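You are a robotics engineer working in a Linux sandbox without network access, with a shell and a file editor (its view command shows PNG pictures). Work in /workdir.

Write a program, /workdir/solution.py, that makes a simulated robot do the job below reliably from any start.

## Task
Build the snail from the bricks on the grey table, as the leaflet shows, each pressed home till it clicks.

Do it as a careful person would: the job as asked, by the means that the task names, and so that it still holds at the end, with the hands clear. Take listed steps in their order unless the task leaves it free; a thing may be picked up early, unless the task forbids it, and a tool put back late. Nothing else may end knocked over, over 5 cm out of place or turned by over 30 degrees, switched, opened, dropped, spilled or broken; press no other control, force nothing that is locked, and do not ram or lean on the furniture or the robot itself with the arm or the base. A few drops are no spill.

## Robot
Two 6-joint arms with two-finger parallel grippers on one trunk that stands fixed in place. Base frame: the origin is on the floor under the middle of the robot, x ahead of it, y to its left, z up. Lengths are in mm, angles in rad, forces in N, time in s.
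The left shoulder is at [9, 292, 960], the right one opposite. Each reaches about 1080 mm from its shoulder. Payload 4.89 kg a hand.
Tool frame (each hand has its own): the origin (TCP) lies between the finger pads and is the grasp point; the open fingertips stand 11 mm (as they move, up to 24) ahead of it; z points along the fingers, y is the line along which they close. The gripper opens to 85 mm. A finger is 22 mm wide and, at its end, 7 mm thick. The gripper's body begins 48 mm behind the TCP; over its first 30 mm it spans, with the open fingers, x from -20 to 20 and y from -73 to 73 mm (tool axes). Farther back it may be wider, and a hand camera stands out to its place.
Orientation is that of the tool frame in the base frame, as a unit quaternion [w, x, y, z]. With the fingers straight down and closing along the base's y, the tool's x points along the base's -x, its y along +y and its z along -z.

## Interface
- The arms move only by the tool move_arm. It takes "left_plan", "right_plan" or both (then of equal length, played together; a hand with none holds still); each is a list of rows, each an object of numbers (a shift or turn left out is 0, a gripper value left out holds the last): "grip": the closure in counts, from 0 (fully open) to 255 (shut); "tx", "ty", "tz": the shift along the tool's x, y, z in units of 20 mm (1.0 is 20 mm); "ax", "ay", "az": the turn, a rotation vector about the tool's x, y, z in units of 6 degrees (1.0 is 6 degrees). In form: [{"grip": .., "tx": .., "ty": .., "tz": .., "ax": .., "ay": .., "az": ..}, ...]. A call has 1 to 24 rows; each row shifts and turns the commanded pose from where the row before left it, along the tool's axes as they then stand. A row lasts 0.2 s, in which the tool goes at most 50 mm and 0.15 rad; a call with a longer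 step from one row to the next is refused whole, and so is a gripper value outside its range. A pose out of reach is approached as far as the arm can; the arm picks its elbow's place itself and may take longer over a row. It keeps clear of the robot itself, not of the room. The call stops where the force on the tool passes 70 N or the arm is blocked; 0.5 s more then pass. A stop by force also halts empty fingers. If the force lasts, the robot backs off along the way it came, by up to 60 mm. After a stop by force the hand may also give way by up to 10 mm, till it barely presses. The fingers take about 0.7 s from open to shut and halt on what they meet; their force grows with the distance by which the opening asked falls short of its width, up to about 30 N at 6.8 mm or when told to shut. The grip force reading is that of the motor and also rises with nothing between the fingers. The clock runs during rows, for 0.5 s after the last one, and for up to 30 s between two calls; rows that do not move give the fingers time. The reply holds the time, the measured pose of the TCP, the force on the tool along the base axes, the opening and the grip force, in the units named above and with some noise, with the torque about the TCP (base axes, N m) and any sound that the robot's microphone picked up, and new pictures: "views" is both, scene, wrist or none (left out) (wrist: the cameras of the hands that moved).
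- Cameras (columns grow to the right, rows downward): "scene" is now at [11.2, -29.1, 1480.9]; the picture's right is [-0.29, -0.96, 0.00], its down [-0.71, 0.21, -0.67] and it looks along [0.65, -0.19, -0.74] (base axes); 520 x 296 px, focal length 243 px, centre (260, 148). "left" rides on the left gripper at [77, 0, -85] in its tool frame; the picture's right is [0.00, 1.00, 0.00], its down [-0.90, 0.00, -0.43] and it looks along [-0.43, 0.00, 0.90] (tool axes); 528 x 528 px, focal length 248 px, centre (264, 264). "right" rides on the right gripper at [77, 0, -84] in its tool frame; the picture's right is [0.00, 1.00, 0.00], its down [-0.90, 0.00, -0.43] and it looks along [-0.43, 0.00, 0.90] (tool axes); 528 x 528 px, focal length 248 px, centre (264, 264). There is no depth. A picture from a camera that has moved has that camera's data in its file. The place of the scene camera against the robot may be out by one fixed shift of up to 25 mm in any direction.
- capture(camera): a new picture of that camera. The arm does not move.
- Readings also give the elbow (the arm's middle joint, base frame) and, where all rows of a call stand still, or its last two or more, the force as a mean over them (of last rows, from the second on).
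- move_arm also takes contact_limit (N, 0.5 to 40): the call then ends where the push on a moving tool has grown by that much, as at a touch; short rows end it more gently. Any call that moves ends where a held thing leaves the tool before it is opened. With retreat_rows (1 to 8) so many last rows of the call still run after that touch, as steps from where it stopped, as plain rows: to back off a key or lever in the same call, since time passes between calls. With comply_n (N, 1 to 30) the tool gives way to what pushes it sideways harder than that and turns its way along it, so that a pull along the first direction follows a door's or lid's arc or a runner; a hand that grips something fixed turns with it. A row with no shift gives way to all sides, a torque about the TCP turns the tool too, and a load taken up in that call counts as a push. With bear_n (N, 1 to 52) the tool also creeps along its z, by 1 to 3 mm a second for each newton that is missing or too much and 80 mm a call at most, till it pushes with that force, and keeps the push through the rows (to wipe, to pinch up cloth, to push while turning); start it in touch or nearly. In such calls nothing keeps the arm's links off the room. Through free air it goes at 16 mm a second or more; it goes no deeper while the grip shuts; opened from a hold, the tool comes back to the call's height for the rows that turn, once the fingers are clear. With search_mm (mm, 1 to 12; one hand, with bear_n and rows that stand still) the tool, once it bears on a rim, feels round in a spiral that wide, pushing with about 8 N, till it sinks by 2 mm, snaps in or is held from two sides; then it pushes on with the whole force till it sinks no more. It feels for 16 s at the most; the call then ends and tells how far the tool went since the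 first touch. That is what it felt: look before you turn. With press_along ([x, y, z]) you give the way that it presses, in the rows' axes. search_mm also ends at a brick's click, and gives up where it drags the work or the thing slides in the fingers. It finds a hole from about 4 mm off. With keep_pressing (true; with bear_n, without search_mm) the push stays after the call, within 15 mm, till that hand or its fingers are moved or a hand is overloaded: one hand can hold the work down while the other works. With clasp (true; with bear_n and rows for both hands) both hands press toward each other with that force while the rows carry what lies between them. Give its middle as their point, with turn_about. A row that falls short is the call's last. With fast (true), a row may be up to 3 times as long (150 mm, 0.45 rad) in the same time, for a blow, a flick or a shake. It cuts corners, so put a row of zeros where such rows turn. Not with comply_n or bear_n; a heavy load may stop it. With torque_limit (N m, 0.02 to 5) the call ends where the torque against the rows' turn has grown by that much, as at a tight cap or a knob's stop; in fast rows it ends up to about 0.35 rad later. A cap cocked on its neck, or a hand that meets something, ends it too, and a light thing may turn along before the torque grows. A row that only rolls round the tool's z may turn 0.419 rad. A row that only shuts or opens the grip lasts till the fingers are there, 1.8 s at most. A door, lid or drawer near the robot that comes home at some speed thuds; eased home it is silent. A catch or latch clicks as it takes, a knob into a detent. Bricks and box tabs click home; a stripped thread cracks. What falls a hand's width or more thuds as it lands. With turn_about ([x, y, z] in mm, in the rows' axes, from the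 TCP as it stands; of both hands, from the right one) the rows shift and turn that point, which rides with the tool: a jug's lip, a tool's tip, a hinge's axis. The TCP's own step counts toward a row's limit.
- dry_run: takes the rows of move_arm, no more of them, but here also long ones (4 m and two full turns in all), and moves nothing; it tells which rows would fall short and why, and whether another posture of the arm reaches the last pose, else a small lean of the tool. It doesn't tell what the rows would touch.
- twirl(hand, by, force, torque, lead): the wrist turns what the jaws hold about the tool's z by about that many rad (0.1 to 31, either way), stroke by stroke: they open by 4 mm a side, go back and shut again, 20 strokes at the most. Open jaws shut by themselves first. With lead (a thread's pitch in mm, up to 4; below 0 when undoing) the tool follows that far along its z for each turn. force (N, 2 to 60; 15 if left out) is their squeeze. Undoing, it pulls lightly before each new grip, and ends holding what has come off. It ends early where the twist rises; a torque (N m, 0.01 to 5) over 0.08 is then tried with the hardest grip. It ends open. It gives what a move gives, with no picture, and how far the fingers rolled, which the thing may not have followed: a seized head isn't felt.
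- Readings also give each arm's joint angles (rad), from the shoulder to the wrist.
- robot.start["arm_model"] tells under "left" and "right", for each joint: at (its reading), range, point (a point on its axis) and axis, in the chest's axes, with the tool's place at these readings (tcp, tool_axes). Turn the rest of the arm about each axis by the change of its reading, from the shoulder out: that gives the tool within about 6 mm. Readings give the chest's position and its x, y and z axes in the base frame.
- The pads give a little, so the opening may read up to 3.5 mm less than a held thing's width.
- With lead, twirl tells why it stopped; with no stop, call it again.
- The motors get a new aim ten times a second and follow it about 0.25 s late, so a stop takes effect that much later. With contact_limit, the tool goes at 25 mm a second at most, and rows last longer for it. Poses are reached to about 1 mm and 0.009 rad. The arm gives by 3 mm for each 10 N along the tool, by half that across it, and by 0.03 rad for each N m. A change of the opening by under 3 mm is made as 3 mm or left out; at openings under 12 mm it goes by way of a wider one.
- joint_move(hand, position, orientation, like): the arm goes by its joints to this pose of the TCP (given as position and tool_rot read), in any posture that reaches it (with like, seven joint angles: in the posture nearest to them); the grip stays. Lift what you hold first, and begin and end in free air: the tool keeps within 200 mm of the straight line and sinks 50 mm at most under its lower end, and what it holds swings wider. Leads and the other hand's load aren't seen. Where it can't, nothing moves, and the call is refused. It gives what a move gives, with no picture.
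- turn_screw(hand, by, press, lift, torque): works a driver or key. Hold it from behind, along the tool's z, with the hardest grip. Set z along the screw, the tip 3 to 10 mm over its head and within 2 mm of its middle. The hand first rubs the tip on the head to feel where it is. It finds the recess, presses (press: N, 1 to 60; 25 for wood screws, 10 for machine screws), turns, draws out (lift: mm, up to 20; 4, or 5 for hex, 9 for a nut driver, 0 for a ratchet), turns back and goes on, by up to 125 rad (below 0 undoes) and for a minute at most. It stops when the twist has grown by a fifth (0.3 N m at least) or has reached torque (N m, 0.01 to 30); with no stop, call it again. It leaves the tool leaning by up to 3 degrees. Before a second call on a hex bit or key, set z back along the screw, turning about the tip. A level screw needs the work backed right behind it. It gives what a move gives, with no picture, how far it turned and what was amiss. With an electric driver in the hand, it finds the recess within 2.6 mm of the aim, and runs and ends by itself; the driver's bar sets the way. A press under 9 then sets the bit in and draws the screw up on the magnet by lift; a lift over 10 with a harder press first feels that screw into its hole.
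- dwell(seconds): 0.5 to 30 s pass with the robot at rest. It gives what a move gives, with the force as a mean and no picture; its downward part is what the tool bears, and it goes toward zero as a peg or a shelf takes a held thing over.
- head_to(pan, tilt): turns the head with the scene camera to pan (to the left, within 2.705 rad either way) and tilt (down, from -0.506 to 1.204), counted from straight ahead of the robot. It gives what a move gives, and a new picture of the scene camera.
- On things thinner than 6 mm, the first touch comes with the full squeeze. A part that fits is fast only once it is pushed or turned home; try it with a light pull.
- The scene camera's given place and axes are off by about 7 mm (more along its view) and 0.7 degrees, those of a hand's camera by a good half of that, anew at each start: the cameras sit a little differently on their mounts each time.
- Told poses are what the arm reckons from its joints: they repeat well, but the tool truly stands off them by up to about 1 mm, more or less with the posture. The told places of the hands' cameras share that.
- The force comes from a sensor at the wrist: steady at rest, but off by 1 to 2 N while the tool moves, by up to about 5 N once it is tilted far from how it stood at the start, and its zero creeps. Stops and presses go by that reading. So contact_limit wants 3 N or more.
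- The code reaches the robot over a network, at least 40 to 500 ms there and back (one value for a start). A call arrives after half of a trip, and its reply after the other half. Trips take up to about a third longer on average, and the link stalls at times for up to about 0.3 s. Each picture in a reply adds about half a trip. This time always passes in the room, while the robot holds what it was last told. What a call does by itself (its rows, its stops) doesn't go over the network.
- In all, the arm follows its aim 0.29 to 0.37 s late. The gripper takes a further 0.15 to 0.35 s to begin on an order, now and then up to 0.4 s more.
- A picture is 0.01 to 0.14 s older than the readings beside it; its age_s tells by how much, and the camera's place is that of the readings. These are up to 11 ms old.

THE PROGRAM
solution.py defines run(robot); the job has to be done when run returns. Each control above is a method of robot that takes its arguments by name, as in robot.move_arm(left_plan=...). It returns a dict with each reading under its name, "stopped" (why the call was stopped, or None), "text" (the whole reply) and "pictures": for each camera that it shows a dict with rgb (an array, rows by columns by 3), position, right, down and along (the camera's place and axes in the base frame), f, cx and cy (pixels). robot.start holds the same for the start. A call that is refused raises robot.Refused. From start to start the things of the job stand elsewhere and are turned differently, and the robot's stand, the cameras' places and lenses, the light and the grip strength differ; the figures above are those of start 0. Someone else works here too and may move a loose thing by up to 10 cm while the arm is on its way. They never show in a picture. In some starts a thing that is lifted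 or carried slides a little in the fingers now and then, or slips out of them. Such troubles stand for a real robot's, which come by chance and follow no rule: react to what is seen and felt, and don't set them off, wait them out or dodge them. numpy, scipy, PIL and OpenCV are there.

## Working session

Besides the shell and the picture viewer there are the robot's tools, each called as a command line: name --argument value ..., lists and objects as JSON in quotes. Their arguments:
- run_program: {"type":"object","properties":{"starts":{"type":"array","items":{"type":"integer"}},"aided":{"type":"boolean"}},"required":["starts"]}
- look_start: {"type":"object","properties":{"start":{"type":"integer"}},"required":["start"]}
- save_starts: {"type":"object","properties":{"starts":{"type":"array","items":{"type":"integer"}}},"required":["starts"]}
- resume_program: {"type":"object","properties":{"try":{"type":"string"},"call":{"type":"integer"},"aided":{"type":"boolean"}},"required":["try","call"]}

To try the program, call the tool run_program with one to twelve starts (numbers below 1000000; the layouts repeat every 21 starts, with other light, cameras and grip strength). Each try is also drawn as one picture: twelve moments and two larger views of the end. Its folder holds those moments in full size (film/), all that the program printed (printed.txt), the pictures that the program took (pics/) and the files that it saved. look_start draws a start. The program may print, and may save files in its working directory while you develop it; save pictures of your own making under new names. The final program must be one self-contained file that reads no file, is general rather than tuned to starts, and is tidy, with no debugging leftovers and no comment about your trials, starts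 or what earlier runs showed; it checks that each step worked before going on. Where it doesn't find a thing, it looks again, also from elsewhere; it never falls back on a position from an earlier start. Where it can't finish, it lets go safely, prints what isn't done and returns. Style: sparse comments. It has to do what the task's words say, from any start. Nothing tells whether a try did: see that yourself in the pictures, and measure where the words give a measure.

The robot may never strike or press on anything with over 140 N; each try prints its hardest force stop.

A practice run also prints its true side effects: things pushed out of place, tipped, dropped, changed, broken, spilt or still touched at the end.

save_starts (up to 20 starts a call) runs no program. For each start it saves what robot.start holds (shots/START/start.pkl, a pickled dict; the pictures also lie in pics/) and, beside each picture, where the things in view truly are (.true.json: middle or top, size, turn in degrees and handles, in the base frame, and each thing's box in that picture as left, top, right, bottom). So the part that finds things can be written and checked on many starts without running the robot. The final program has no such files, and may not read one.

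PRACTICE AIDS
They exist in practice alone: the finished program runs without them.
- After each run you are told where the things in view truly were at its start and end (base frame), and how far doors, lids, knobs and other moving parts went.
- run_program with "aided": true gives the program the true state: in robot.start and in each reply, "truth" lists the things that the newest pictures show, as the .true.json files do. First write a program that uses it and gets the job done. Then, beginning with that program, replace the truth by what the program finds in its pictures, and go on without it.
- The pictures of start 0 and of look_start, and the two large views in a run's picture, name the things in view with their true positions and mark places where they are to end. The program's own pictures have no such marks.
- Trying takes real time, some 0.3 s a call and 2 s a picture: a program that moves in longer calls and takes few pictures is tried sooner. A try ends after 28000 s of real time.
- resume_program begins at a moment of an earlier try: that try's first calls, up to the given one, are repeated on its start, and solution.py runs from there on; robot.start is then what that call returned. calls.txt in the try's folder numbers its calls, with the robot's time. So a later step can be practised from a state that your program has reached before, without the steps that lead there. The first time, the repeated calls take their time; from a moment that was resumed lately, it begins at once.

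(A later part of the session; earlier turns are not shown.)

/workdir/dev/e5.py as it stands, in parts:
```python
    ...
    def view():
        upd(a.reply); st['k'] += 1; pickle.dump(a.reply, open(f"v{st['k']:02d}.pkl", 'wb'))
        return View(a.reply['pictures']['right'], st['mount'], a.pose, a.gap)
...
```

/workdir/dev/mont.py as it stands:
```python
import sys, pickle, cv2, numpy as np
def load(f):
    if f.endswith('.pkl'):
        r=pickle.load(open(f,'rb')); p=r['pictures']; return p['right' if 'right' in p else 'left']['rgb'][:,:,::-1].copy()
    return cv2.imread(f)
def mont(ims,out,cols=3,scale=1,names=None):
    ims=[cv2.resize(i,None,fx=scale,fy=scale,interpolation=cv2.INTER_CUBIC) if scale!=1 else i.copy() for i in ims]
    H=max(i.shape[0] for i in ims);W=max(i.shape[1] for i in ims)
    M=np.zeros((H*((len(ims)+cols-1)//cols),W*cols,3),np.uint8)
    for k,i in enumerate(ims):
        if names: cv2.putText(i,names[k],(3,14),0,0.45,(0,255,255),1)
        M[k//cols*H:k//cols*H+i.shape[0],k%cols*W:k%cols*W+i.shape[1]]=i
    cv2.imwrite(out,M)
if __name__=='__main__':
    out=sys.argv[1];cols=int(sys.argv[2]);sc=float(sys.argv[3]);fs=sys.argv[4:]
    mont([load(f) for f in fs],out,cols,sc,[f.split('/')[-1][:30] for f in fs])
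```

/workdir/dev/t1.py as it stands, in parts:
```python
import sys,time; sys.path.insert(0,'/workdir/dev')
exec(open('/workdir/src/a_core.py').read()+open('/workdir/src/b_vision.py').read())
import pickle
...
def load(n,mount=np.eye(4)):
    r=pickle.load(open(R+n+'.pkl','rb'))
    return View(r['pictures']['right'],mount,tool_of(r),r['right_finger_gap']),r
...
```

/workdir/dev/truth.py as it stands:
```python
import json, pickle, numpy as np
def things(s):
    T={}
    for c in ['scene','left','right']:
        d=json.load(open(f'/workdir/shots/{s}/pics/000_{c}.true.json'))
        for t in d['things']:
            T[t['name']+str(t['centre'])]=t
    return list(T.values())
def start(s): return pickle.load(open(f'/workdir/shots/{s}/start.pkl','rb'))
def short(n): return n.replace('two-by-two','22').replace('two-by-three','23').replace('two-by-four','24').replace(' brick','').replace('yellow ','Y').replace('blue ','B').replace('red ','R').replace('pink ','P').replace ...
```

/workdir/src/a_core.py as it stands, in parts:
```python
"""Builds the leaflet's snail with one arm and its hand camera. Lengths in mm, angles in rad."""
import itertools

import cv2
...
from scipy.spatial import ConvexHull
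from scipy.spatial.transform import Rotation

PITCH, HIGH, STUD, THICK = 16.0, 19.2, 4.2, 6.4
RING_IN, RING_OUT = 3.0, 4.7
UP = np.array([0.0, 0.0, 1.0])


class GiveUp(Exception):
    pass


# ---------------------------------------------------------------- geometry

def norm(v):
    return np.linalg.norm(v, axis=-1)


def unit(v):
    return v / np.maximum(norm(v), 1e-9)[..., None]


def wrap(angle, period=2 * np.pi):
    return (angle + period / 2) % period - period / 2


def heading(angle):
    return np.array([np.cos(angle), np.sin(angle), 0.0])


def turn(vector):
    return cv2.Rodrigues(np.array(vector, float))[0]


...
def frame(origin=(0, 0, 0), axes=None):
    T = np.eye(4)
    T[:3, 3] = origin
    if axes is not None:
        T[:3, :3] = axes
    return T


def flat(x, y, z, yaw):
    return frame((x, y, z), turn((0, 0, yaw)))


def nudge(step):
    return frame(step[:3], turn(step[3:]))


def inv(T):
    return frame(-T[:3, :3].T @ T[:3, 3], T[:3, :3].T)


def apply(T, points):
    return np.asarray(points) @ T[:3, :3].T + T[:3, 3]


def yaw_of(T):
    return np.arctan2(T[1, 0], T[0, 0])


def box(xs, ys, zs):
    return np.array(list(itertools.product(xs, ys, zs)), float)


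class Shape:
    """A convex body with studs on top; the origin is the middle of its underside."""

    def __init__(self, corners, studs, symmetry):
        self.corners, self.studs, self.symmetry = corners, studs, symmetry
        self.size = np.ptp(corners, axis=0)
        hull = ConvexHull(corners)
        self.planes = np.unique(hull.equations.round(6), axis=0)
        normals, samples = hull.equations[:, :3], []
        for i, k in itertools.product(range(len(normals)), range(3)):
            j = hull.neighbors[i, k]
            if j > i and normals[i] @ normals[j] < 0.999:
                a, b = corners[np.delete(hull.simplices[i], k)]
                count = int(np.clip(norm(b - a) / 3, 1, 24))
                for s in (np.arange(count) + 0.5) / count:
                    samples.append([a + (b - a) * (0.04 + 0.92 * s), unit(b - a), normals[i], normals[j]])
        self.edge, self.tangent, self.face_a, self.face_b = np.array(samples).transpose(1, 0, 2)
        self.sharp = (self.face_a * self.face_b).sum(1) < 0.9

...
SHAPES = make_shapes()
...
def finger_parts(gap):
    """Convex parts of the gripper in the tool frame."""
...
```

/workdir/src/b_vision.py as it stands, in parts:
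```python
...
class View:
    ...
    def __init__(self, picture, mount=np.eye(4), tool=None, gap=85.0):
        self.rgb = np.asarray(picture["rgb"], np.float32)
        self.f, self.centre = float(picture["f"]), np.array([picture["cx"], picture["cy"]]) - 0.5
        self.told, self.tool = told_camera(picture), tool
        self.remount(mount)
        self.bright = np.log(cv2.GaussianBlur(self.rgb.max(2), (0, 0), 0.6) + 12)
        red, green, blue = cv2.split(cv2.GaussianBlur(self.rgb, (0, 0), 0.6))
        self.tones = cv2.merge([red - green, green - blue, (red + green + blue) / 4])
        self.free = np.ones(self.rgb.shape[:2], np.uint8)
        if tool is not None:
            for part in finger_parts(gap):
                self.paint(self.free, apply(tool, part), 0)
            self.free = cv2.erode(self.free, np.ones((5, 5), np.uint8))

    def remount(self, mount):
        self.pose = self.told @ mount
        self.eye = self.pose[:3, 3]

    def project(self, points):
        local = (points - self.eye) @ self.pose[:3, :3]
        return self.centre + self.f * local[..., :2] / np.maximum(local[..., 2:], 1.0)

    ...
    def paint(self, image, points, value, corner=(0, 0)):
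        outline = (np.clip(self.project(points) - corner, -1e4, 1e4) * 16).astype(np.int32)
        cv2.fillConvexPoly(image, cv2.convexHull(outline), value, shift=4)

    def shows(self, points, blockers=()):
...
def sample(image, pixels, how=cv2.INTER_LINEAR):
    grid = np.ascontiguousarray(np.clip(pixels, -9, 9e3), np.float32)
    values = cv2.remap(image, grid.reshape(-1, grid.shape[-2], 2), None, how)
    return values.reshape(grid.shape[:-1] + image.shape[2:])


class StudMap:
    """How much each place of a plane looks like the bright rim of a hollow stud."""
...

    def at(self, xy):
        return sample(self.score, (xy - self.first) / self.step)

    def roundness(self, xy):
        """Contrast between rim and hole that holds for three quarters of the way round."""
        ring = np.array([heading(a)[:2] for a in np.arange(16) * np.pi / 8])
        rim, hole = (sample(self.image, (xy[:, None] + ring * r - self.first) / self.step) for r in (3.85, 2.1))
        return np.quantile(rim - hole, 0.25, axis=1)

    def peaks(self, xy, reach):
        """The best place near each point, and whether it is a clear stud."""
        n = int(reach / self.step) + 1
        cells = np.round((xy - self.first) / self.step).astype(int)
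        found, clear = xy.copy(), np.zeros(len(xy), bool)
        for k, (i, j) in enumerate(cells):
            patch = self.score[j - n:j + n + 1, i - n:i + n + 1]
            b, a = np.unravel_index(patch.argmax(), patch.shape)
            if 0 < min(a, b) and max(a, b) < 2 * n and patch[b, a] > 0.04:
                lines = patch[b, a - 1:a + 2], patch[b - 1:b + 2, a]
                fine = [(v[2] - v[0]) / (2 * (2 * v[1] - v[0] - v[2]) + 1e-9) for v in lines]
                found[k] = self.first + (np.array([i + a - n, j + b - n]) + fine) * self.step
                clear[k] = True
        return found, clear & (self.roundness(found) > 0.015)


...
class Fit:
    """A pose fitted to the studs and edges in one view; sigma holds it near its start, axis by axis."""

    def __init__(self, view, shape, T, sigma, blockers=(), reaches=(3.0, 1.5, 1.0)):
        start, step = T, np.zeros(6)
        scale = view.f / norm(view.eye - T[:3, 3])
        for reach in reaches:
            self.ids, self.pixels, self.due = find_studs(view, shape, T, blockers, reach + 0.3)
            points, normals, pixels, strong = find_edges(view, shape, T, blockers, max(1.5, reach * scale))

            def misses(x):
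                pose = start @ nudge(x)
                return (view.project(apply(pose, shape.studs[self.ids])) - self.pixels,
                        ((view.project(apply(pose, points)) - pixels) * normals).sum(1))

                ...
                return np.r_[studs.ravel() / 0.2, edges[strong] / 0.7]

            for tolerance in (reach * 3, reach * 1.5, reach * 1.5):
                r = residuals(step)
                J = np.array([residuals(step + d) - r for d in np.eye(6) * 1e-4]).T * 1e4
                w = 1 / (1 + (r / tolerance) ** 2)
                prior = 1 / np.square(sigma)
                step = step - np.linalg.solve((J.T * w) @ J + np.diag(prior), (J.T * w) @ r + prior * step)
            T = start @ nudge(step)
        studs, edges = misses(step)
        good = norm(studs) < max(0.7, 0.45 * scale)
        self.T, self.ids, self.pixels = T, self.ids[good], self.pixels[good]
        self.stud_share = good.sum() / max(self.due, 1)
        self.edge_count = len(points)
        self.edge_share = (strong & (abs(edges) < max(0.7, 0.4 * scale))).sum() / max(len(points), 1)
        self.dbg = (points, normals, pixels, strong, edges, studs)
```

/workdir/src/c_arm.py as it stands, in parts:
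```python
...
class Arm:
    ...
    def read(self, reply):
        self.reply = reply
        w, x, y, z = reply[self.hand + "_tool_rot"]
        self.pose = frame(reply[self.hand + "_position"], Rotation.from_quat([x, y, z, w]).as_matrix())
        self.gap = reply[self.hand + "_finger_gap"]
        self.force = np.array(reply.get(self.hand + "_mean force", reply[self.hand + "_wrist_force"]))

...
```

View /workdir/pics/m1.png

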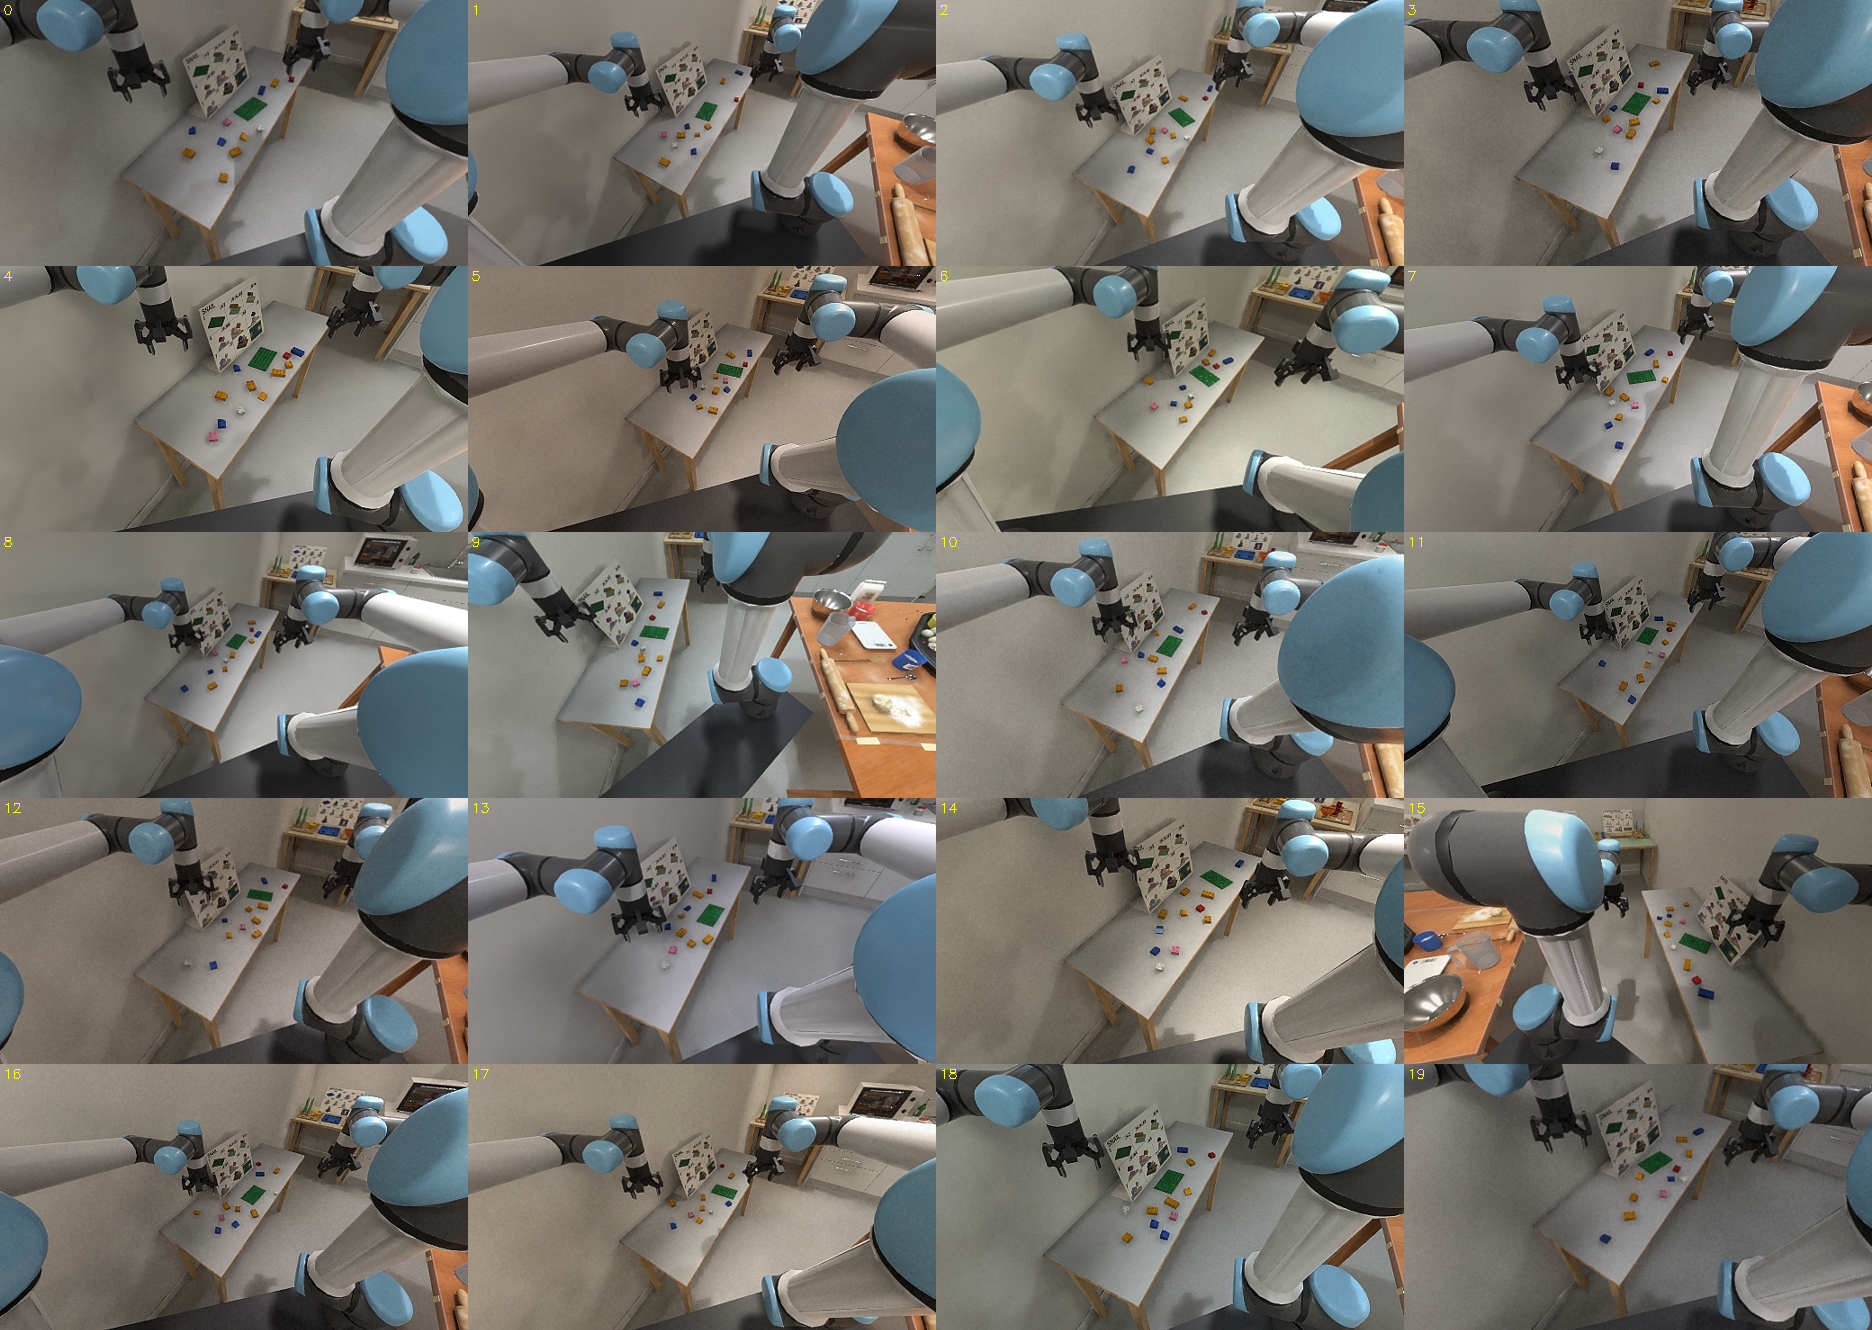

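```bash
cd /workdir; python - <<'EOF'
s=open('src/a_core.py').read()
s=s.replace('''UP = np.array([0.0, 0.0, 1.0])

''','''UP = np.array([0.0, 0.0, 1.0])

# The leaflet's steps in order: colour, kind, middle along the plate, layer, turn.
SNAIL = [("yellow", "2x4", -16, 0, 0), ("yellow", "slope", -64, 0, np.pi), ("yellow", "2x3", 40, 0, 0),
         ("blue", "2x4", -16, 1, 0), ("yellow", "2x2", 48, 1, 0),
         ("red", "2x2", -32, 2, 0), ("pink", "2x2", 0, 2, 0),
         ("yellow", "2x3", 56, 2, 0),
         ("blue", "slope", -32, 3, np.pi), ("blue", "slope", 0, 3, 0),
         ("white", "round", 48, 3, 0)]
HUES = {"pink": (-50, -10), "red": (-10, 16), "yellow": (16, 62), "green": (95, 180), "blue": (198, 250)}
COLOURS = ["white", *HUES]

''')
s=s.replace('''        self.planes = np.unique(hull.equations.round(6), axis=0)
''','''        self.planes = planes_of(corners)
        self.outline = np.vstack([corners, (studs[:, None] + box((-3.5, 3.5), (-3.5, 3.5), [0])).reshape(-1, 3)])
        self.outline = self.outline[ConvexHull(self.outline).vertices]
        self.middle = UP * studs[0, 2] / 2
        self.bounds = planes_of(np.vstack([corners, corners + UP * STUD * (corners[:, 2:] == self.size[2])]))
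''')
s=s.replace('''class Shape:''','''def planes_of(corners):
    return np.unique(ConvexHull(corners).equations.round(6), axis=0)


def outside(planes, points):
    """How far points lie outside a convex body, at least."""
    return (points @ planes[:, :3].T + planes[:, 3]).max(-1)


class Shape:''')
s+='''

@functools.cache
def hand_points(gap):
    """Points all over the gripper and its camera."""
    parts = finger_parts(gap) + [box((30, 92), (-15, 15), (-110, -72)), box((-57, -30), (-25, 25), (-135, -68))]
    parts.append(np.array([heading(a) * 42 + UP * z for a in np.arange(8) * np.pi / 4 for z in (-70, -240)]))
    points = [np.linspace(a, b, int(norm(b - a) / 14) + 2) for part in parts
              for a, b in itertools.combinations(part, 2)]
    points = np.vstack(points)
    cell = np.where(points[:, 2:] > -20, 3, 12)
    return points[np.unique(np.c_[points // cell, cell], axis=0, return_index=True)[1]]
'''
s=s.replace("import itertools\n","import functools\nimport itertools\n")
open('src/a_core.py','w').write(s)

s=open('src/b_vision.py').read()
s=s.replace('''            self.free = cv2.erode(self.free, np.ones((5, 5), np.uint8))
''','''            self.free = cv2.erode(self.free, np.ones((5, 5), np.uint8))
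        grey = np.median(self.rgb[self.free > 0], axis=0) + 1
        hue, self.saturation, value = cv2.split(cv2.cvtColor(cv2.merge([red, green, blue]) / grey, cv2.COLOR_RGB2HSV))
        hue = (hue + 60) % 360 - 60
        self.colour = np.zeros_like(self.free)
        for name, (low, high) in HUES.items():
            vivid = self.saturation * np.minimum(value * 2, 1) > (0.15 if name == "pink" else 0.22)
            self.colour[vivid & (hue > low) & (hue <= high)] = COLOURS.index(name)
''')
s=s.replace('''    def peaks(self, xy, reach):''','''    def studs(self):
        rows, columns = np.nonzero((self.score > 0.04) & (self.score == cv2.dilate(self.score, np.ones((13, 13)))))
        xy = self.first + np.c_[columns, rows] * self.step
        return xy[self.roundness(xy) > 0.015] if len(xy) else xy

    def peaks(self, xy, reach):''')
s=s.replace('''    def at(self, xy):
        return sample(self.score, (xy - self.first) / self.step)

''','')
s+='''

def overlap(view, shape, T, colour, mask):
    """Shares of the silhouette that are in view and that have the colour, and the colour's share just outside."""
    points = apply(T, shape.outline)
    depth = (points - view.eye) @ view.pose[:3, 2]
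    pixels = view.project(points)
    if depth.min() < 30 or np.ptp(pixels, axis=0).max() > 600:
        return 0.0, 0.0, 0.0
    band = int(3 * view.f / depth.mean()) + 2
    low, high = pixels.min(0).astype(int) - band - 2, pixels.max(0).astype(int) + band + 2
    grid = np.stack(np.meshgrid(np.arange(low[0], high[0]), np.arange(low[1], high[1])), -1)
    free, match = sample(mask, grid, cv2.INTER_NEAREST) > 0, sample(view.colour, grid, cv2.INTER_NEAREST) == colour
    body = np.zeros(free.shape, np.uint8)
    view.paint(body, points, 1, low)
    distance = cv2.distanceTransform(1 - body, cv2.DIST_L2, 3)
    inner, rim = cv2.erode(body, np.ones((3, 3))) > 0, (distance > 1.5) & (distance <= band)
    fill, spill = ((match & free & part).sum() / max((free & part).sum(), 1) for part in (inner, rim))
    return free[distance <= band].mean(), fill, spill * (colour > 0)


def match_views(a, b):
    """Pixel pairs of the same features in two views."""
    sift = cv2.SIFT_create(contrastThreshold=0.015)
    found = [sift.detectAndCompute(cv2.cvtColor(v.rgb.astype(np.uint8), cv2.COLOR_RGB2GRAY), v.free) for v in (a, b)]
    if min(len(keys) for keys, _ in found) < 2:
        return np.zeros((0, 2)), np.zeros((0, 2))
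    pixels = [np.array([key.pt for key in keys]) - 0.25 for keys, _ in found]
    planes = unit(np.cross(b.eye - a.eye, a.rays(pixels[0])))
    possible = abs(planes @ unit(b.rays(pixels[1])).T) < 2.5 / a.f
    unlike = np.where(possible, cdist(found[0][1], found[1][1]), 1e3)
    best, (first, second) = unlike.argmin(1), np.sort(unlike, axis=1)[:, :2].T
    good = (first < 0.7 * second) & (first < 260) & (unlike.argmin(0)[best] == np.arange(len(best)))
    return pixels[0][good], pixels[1][best[good]]


def triangulate(a, b, pixels_a, pixels_b):
    u, v = unit(a.rays(pixels_a)), unit(b.rays(pixels_b))
    normal = np.cross(u, v)
    distance = (np.cross(b.eye - a.eye, v) * normal).sum(1) / np.maximum((normal ** 2).sum(1), 1e-9)
    return a.eye + u * distance[:, None], (distance > 120) & (distance < 900)


class Leaflet:
    """The leaning A3 sheet, fitted to points on it, and the wall behind its stand."""

    WIDTH, HEIGHT, DEPTH = 420, 297, 126

    def __init__(self, points, level):
        weights = np.ones(len(points))
        for _ in range(5):
            middle = np.average(points, axis=0, weights=weights)
            normal = np.linalg.svd((points - middle) * weights[:, None], full_matrices=False)[2][2]
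            weights = 1 / (1 + ((points - middle) @ normal / 3) ** 2)
        normal = normal * np.sign(normal[2])
        along = unit(np.cross(UP, normal))
        rise = np.cross(normal, along)
        left, right = np.quantile((points - middle) @ along, (0.01, 0.99))
        origin = middle + along * (left + right) / 2 - rise * (middle[2] - level) / rise[2]
        self.face = frame(origin, np.c_[along, rise, normal])
        self.foot = flat(*origin, np.arctan2(along[1], along[0]))
        self.printed, half = (right - left) / 2, max(self.WIDTH - (right - left) / 2, self.WIDTH / 2)
        sheet = apply(self.face, box((-half, half), (0, self.HEIGHT), [0]))
        self.planes = planes_of(np.vstack([sheet, apply(self.foot, box((-half, half), [self.DEPTH], (0, self.HEIGHT)))]))
        self.wall = np.r_[-self.foot[:3, 1], self.foot[:3, 1] @ origin + self.DEPTH][None]

    @staticmethod
    def pick(points):
        """Which points lie on the best plane that leans back a little."""
        best, random = np.zeros(len(points), bool), np.random.default_rng(0)
        for _ in range(1500 if len(points) > 3 else 0):
            a, b, c = points[random.choice(len(points), 3, replace=False)]
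            normal = unit(np.cross(b - a, c - a))
            if 0.1 < abs(normal[2]) < 0.5:
                near = (abs((points - a) @ normal) < 5) & (norm(points - a) < 480)
                best = near if near.sum() > best.sum() else best
        return best

    def mask(self, view):
        rows, columns = view.free.shape
        rays = view.rays(np.stack(np.meshgrid(np.arange(columns), np.arange(rows)), -1)) @ self.face[:3, :3]
        eye = apply(inv(self.face), view.eye)
        t = -eye[2] / np.where(abs(rays[..., 2]) < 1e-9, 1e-9, rays[..., 2])
        x, y = eye[0] + t * rays[..., 0], eye[1] + t * rays[..., 1]
        view.free[(t > 0) & (abs(x) < self.printed + 25) & (y > 5) & (y < self.HEIGHT)] = 0
'''
open('src/b_vision.py','w').write(s)
s=open('src/a_core.py').read()
s=s.replace("from scipy.spatial.transform","from scipy.spatial.distance import cdist\nfrom scipy.spatial.transform")
open('src/a_core.py','w').write(s)
EOF
cat > src/d_table.py <<'EOF'


# ---------------------------------------------------------------- what is where

class Brick:
    def __init__(self, colour, kind, pose):
        self.colour, self.kind, self.shape, self.pose = colour, kind, SHAPES[kind], pose

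    @property
    def middle(self):
        return apply(self.pose, self.shape.middle)

    @property
    def upright(self):
        return self.pose[2, 2] > 0.995


class Table:
    """The things on the table, kept up to date from the pictures."""

    def __init__(self):
        self.level = self.leaflet = self.plate = None
        self.built, self.loose, self.ground = [], [], []
        self.plate_seen = False

    def structure(self):
        return [(shape, self.plate @ seat) for shape, seat in self.built]

    def missing(self):
        wanted = [step[:2] for step in SNAIL[len(self.built):]]
        for brick in self.loose:
            if (brick.colour, brick.kind) in wanted:
                wanted.remove((brick.colour, brick.kind))
        return wanted

    def footprint(self, view):
        """A level frame in the middle of what the view shows well."""
        ahead = view.pose[:3, 2] / max(-view.pose[2, 2], 0.5) * (view.eye[2] - self.level)
        return frame([*(view.eye + ahead * 0.6)[:2], self.level])

    def guess_plate(self, view):
        """The pose whose outline takes in the most green and the least grey."""
        plane, cells = self.footprint(view), np.arange(-360, 361, 3.0)
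        points = apply(plane, box(cells, cells, [THICK + 1])).reshape(len(cells), len(cells), 3)
        worth = np.choose(view.colour, [-1.0 if c == "white" else float(c == "green") for c in COLOURS]) * view.free
        worth = sample(worth.astype(np.float32), view.project(points)) * 9
        worth[(points - view.eye) @ view.pose[:3, 2] < 30] = 0
        half = SHAPES["plate"].size[:2] / 2

        def within(T, places):
            return np.clip((half - abs(apply(inv(T), places)[..., :2])).min(-1) / 3 + 0.5, 0, 1)

        known = -np.inf if self.plate is None else (worth * within(self.plate, points)).sum()
        best, pose = max(known + 700, 2500), self.plate
        if worth.clip(min=0).sum() > best:
            patch = box(cells[88:-88], cells[88:-88], [0]).reshape(65, 65, 3)
            for yaw in np.arange(0, np.pi, 0.06):
                score = cv2.filter2D(worth, -1, within(flat(0, 0, 0, yaw), patch), borderType=cv2.BORDER_CONSTANT)
                if score.max() > best:
                    best, place = score.max(), points[np.unravel_index(score.argmax(), score.shape)]
                    before = 0 if self.plate is None else yaw_of(self.plate)
                    pose = flat(*place[:2], self.level, before + wrap(yaw - before, np.pi))
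        return pose

    def fit_plate(self, view, blockers=(), height=0.4):
        T = self.guess_plate(view)
        if T is None:
            return None
        blockers = [*blockers, *((shape, T @ seat) for shape, seat in self.built)]
        reaches = (3, 1.5, 1) if T is self.plate and height < 1 else (6, 4, 2, 1)
        fit = Fit(view, SHAPES["plate"], frame([*T[:2, 3], self.level], T[:3, :3]), (5, 5, height, 1e-5, 1e-5, 0.1),
                  blockers, reaches)
        return fit if fit.stud_share > 0.7 and len(fit.ids) >= (5 if T is self.plate else 14) else None

    def judge(self, view, mask, brick):
        """Fits the brick to the view; returns how much of it is in view and how well it agrees."""
        colour = COLOURS.index(brick.colour)
        seen, fill, _ = overlap(view, brick.shape, brick.pose, colour, mask)
        if seen < 0.5 or fill < 0.4:
            return brick.pose, seen, 0.0
        start = flat(*brick.pose[:3, 3], 0)
        fit = Fit(view, brick.shape, brick.pose, (5, 5, 1e-3, 1e-5, 1e-5, 0.15), axes=start)
        seen, fill, spill = overlap(view, brick.shape, fit.T, colour, mask)
        studs = fit.stud_share if fit.due else fit.edge_share
        return fit.T, seen, (2 * studs + fit.edge_share + fill) / 4 - spill / 2

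    def stud_guesses(self, view, mask, wanted):
        """Upright bricks that pairs of studs hint at."""
        plane = self.footprint(view) @ frame(UP * (HIGH + STUD))
        xy = StudMap(view, plane, (240, 240), 0.5).studs()
        studs = apply(plane, np.c_[xy, np.zeros(len(xy))])
        if len(studs) > 1:
            studs = studs[(sample(mask, view.project(studs), cv2.INTER_NEAREST) > 0) & view.shows(studs)]
        for i, j in np.argwhere(abs(cdist(studs, studs) - PITCH) < 1.3):
            across = studs[j] - studs[i]
            pair = flat(*(studs[i] + across / 2)[:2], self.level, np.arctan2(-across[0], across[1]))
            for colour, kind in wanted:
                shape = SHAPES[kind]
                T = pair @ frame([-shape.studs[0, 0], 0, 0])
                if (cdist(apply(T, shape.studs), studs).min(1) < 3).mean() > 0.7:
                    yield Brick(colour, kind, T)

    def accept(self, view, mask, guesses):
        """Takes the best of the guesses in, as far as they stand the test and keep out of each other."""
        ranked = []
        for brick in guesses:
            seen, fill, spill = overlap(view, brick.shape, brick.pose, COLOURS.index(brick.colour), mask)
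            if seen > 0.93 and fill - spill > 0.55 and self.sharp(view, brick.middle):
                ranked.append((fill - spill, brick))
        taken = []
        for _, brick in sorted(ranked, key=lambda entry: -entry[0]):
            if all(norm(brick.middle - other.middle) > 28 for other in taken):
                brick.pose, _, agreement = self.judge(view, mask, brick)
                if agreement > 0.8:
                    taken.append(brick)
                    self.add(brick)

    def add(self, brick):
        self.loose = [other for other in self.loose if norm(other.middle - brick.middle) > 22]
        twins = [other for other in self.loose if (other.colour, other.kind) == (brick.colour, brick.kind)]
        if twins and (brick.colour, brick.kind) not in self.missing():
            self.loose.remove(min(twins, key=lambda other: norm(other.middle - brick.middle)))
        self.loose.append(brick)
        self.ground.append(brick.middle[:2])

    @staticmethod
    def sharp(view, point):
        sight = view.eye - point
        return norm(sight) < 340 and unit(sight)[2] > 0.45

    def update(self, view, held=()):
        """Brings the plate and the loose bricks up to date; held lists shapes that are in neither."""
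        fit = self.fit_plate(view, [*held, *((brick.shape, brick.pose) for brick in self.loose)])
        self.plate_seen = fit is not None
        if fit:
            self.plate = flat(*fit.T[:3, 3], yaw_of(fit.T))
            self.ground.extend(apply(self.plate, box((-60, 60), (-30, 30), [0]))[:, :2])
        mask = view.free.copy()
        for shape, T in [*held, *self.structure()]:
            view.paint(mask, apply(T, shape.outline), 0)
        rest = mask.copy()
        for brick in list(self.loose):
            if self.sharp(view, brick.middle):
                pose, seen, agreement = self.judge(view, mask, brick)
                brick.seen = view if agreement > 0.75 else None
                if brick.seen:
                    brick.pose = pose
                    view.paint(rest, apply(pose, brick.shape.outline), 0)
                elif seen > 0.85:
                    self.loose.remove(brick)
        wanted = sorted({step[:2] for step in SNAIL[len(self.built):]})
        self.accept(view, mask, self.stud_guesses(view, rest, wanted))

    def clearance(self, points, radii=0.0, skip=None):
        """How far the points keep from the table top and from everything on and behind it."""
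        points = points.reshape(-1, 3)
        least = min((points[:, 2] - self.level - radii).min(), (outside(self.leaflet.planes, points) - radii).min() - 4,
                    (outside(self.leaflet.wall, points) - radii).min() - 8)
        low = points[points[:, 2] < self.level + 120]
        things = [(brick.shape, brick.pose) for brick in self.loose if brick is not skip]
        if self.plate is not None and skip is not self.plate:
            things.append((SHAPES["plate"], self.plate))
        for shape, T in things + self.structure():
            near = low[norm(low[:, :2] - T[:2, 3]) < shape.size[0] + 40]
            if len(near):
                least = min(least, outside(shape.bounds, apply(inv(T), near)).min())
        return least
EOF
python - <<'EOF'
s=open('/workdir/src/b_vision.py').read()
s=s.replace('''    """A pose fitted to the studs and edges in one view; sigma holds it near its start, axis by axis."""

    def __init__(self, view, shape, T, sigma, blockers=(), reaches=(3.0, 1.5, 1.0)):
        start, step = T, np.zeros(6)
''','''    """A pose fitted to the studs and edges in one view; sigma holds it near its start along and about the axes."""

    def __init__(self, view, shape, T, sigma, blockers=(), reaches=(3.0, 1.5, 1.0), axes=None):
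        start, step = T if axes is None else axes, np.zeros(6)
        rest = inv(start) @ T
''').replace("pose = start @ nudge(x)","pose = start @ nudge(x) @ rest").replace("T = start @ nudge(step)","T = start @ nudge(step) @ rest")
open('/workdir/src/b_vision.py','w').write(s)
EOF
cat > dev/t5.py <<'EOF'
exec(open('/workdir/dev/t1.py').read().split("if __name__")[0]+open('/workdir/src/c_arm.py').read()+open('/workdir/src/d_table.py').read())
import glob
from truth import short
print(len(hand_points(46)))
for run,mount in [('007_start4',nudge([-1.05,3.43,-2.54,-1.1e-3,-0.7e-3,0.8e-3])),('004_start0',nudge([-3.3,-2.4,2.8,0,0,0]))]:
  R=f'runs/{run}/'
  for fn in sorted(glob.glob(R+'*.pkl'))[:7] if '007' in run else sorted(glob.glob(R+'b_*.pkl')+glob.glob(R+'pl*.pkl')):
    v,r=load(fn.split('/')[-1][:-4],mount); tb=Table(); tb.level=740.; t0=time.time(); tb.update(v); dt=time.time()-t0
    out=[]
    for t in r['truth']:
        c=np.array(t['centre'])
        if 'brick' in t['name'] and tb.sharp(v,c) and v.shows(c+box((-30,30),(-30,30),[0])).all() and not any(norm(b.middle-c)<4 for b in tb.loose): out.append('MISS '+short(t['name']))
    for b in tb.loose:
        t=min(r['truth'],key=lambda t:norm(b.middle-t['centre'])); out.append(f"{b.colour[0]}{b.kind}={short(t['name'])}:{norm(b.middle-t['centre']):.1f}/{np.degrees(wrap(yaw_of(b.pose)-np.radians(t['yaw']),b.shape.symmetry)):.0f}")
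    print(fn[-12:],round(dt,2),None if tb.plate is None else (tb.plate[:3,3],round(np.degrees(yaw_of(tb.plate)),1)),*out)
EOF
python dev/t5.py
```

```text
1084
art4/v01.pkl 1.24 (array([ 822.858, -325.778,  740.11 ]), np.float64(-38.2)) y2x2=Y22:1.5/1 y2x4=Y24:1.5/1
art4/v02.pkl 1.15 (array([ 822.8  , -325.765,  740.019]), np.float64(-38.2)) y2x2=Y22:1.5/0 y2x4=Y24:1.5/1
art4/v03.pkl 1.36 (array([ 822.888, -325.904,  739.96 ]), np.float64(-38.2)) bslope=B22s:1.7/-0 y2x4=Y24:1.5/0
art4/v04.pkl 1.41 (array([ 822.992, -325.796,  739.805]), np.float64(-38.2)) y2x4=Y24:1.4/0 r2x2=R22:1.2/1 y2x2=Y22:1.4/1
art4/v05.pkl 1.88 (array([ 822.916, -325.926,  740.249]), np.float64(-38.2)) y2x2=Y22:1.4/0 y2x4=Y24:1.4/1 r2x2=R22:1.5/0
art4/v06.pkl 0.86 (array([ 822.993, -325.671,  739.85 ]), np.float64(-38.2)) y2x4=Y24:1.2/1 r2x2=R22:1.2/0
art4/v07.pkl 0.98 None y2x2=Y22:1.2/1
ed_brick.pkl 0.24 None bslope=B22s:2.7/0 y2x3=Y23:2.8/-0
nd_brick.pkl 0.77 (array([ 805.625, -261.62 ,  741.685]), np.float64(-57.9)) wround=W:2.2/-0 yslope=Y22s:3.4/0
ur_brick.pkl 0.43 None y2x4=Y24:3.2/0 b2x4=B24:3.3/0
ed_brick.pkl 0.85 None wround=W:2.1/0 p2x2=P22:2.2/-0 y2x3=Y23:3.0/-0 yslope=Y22s:2.1/-1
art0/pl0.pkl 1.19 (array([ 783.356, -328.547,  740.722]), np.float64(-57.7)) wround=W:2.1/0 p2x2=P22:2.3/0
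art0/pl1.pkl 1.26 (array([ 782.724, -328.489,  740.317]), np.float64(-57.7)) b2x4=B24:2.3/0 wround=W:2.1/0 y2x2=Y24:17.5/0
art0/pl2.pkl 1.19 (array([ 806.073, -261.482,  740.491]), np.float64(-58.0)) bslope=B24:18.1/1
art0/pl3.pkl 1.74 (array([ 804.907, -263.998,  740.754]), np.float64(-58.0)) yslope=Y24:18.5/-90
art0/pl4.pkl 1.42 (array([ 805.713, -265.8  ,  740.587]), np.float64(-58.0)) p2x2=P22:3.4/-0
art0/pl5.pkl 1.0 (array([ 808.442, -261.463,  740.2  ]), np.float64(-57.9)) wround=W:2.9/-0 b2x4=B24:2.5/0
```

```bash
cd /workdir; python - <<'EOF'
s=open('/workdir/src/b_vision.py').read()
s=s.replace("return free[distance <= band].mean(), fill, spill * (colour > 0)","return min(free[inner].mean(), free[rim].mean()), fill, spill * (colour > 0)")
open('/workdir/src/b_vision.py','w').write(s)
s=open('/workdir/src/d_table.py').read()
s=s.replace("if seen > 0.93 and fill - spill > 0.55 and self.sharp(view, brick.middle):","if seen > 0.95 and fill > 0.6 and spill < self.spill and self.sharp(view, brick.middle):")
s=s.replace("        self.plate_seen = False\n","        self.plate_seen, self.spill = False, 0.12\n")
open('/workdir/src/d_table.py','w').write(s)
EOF
python -m cProfile -s cumtime dev/t5.py | cut -c1-150 | grep -v importlib | head -52
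```

```text
1084
art4/v01.pkl 1.45 (array([ 822.858, -325.778,  740.11 ]), np.float64(-38.2)) y2x2=Y22:1.5/1 y2x4=Y24:1.5/1
art4/v02.pkl 1.56 (array([ 822.8  , -325.765,  740.019]), np.float64(-38.2)) y2x2=Y22:1.5/0 y2x4=Y24:1.5/1
art4/v03.pkl 1.66 (array([ 822.888, -325.904,  739.96 ]), np.float64(-38.2)) bslope=B22s:1.7/-0 y2x4=Y24:1.5/0
art4/v04.pkl 1.62 (array([ 822.992, -325.796,  739.805]), np.float64(-38.2)) y2x4=Y24:1.4/0 r2x2=R22:1.2/1 y2x2=Y22:1.4/1
art4/v05.pkl 2.29 (array([ 822.916, -325.926,  740.249]), np.float64(-38.2)) y2x2=Y22:1.4/0 y2x4=Y24:1.4/1 r2x2=R22:1.5/0
art4/v06.pkl 1.05 (array([ 822.993, -325.671,  739.85 ]), np.float64(-38.2)) y2x4=Y24:1.2/1 r2x2=R22:1.2/0
art4/v07.pkl 0.83 None y2x2=Y22:1.2/1
ed_brick.pkl 0.27 None bslope=B22s:2.7/0 y2x3=Y23:2.8/-0
nd_brick.pkl 0.94 (array([ 805.625, -261.62 ,  741.685]), np.float64(-57.9)) wround=W:2.2/-0 yslope=Y22s:3.4/0
ur_brick.pkl 0.41 None y2x4=Y24:3.2/0 b2x4=B24:3.3/0
ed_brick.pkl 0.79 None wround=W:2.1/0 p2x2=P22:2.2/-0 y2x3=Y23:3.0/-0 yslope=Y22s:2.1/-1
art0/pl0.pkl 1.41 (array([ 783.356, -328.547,  740.722]), np.float64(-57.7)) wround=W:2.1/0 p2x2=P22:2.3/0
art0/pl1.pkl 1.27 (array([ 782.724, -328.489,  740.317]), np.float64(-57.7)) b2x4=B24:2.3/0 wround=W:2.1/0
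art0/pl2.pkl 1.32 (array([ 806.073, -261.482,  740.491]), np.float64(-58.0))
art0/pl3.pkl 2.11 (array([ 804.907, -263.998,  740.754]), np.float64(-58.0))
art0/pl4.pkl 1.63 (array([ 805.713, -265.8  ,  740.587]), np.float64(-58.0)) p2x2=P22:3.4/-0
art0/pl5.pkl 1.21 (array([ 808.442, -261.463,  740.2  ]), np.float64(-57.9)) wround=W:2.9/-0 b2x4=B24:2.5/0
         11096757 function calls (11080483 primitive calls) in 22.746 seconds

   Ordered by: cumulative time

   ncalls  tottime  percall  cumtime  percall filename:lineno(function)
    513/1    0.015    0.000   22.747   22.747 {built-in method builtins.exec}
        1    0.003    0.003   22.747   22.747 t5.py:1(<module>)
       17    0.001    0.000   21.804    1.283 <string>:252(update)
       17    0.091    0.005   17.896    1.053 <string>:224(accept)
    43326    1.665    0.000   10.973    0.000 <string>:370(overlap)
      497    0.058    0.000    4.509    0.009 <string>:257(__init__)
    43063    0.499    0.000    4.458    0.000 <string>:208(stud_guesses)
      155    0.053    0.000    4.011    0.026 <string>:335(__init__)
       17    0.001    0.000    3.907    0.230 <string>:186(fit_plate)
     1292    3.496    0.003    3.496    0.003 {filter2D}
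      480    0.022    0.000    3.050    0.006 <string>:296(find_studs)
    90219    0.240    0.000    2.513    0.000 <string>:248(sample)
      140    0.003    0.000    2.444    0.017 <string>:196(judge)
       17    0.016    0.001    2.235    0.131 <string>:162(guess_plate)
   110362    2.225    0.000    2.225    0.000 <string>:223(project)
   759632    1.758    0.000    1.758    0.000 {method 'reduce' of 'numpy.ufunc' objects}
   135142    0.128    0.000    1.409    0.000 fromnumeric.py:2241(clip)
   136170    0.074    0.000    1.371    0.000 fromnumeric.py:51(_wrapfunc)
   214164    0.098    0.000    1.363    0.000 {method 'mean' of 'numpy.ndarray' objects}
   214181    0.463    0.000    1.266    0.000 _methods.py:117(_mean)
    43326    0.234    0.000    1.250    0.000 _function_base_impl.py:5134(meshgrid)
    90716    1.243    0.000    1.243    0.000 {remap}
       71    0.003    0.000    1.212    0.017 __init__.py:1(<module>)
   154823    1.175    0.000    1.195    0.000 <string>:77(apply)
   135504    0.053    0.000    1.186    0.000 {method 'clip' of 'numpy.ndarray' objects}
   135639    1.036    0.000    1.133    0.000 _methods.py:98(_clip)
    43496    0.209    0.000    0.956    0.000 <string>:235(paint)
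   129978    0.269    0.000    0.954    0.000 <string>:385(<genexpr>)
    43326    0.875    0.000    0.875    0.000 {distanceTransform}
```

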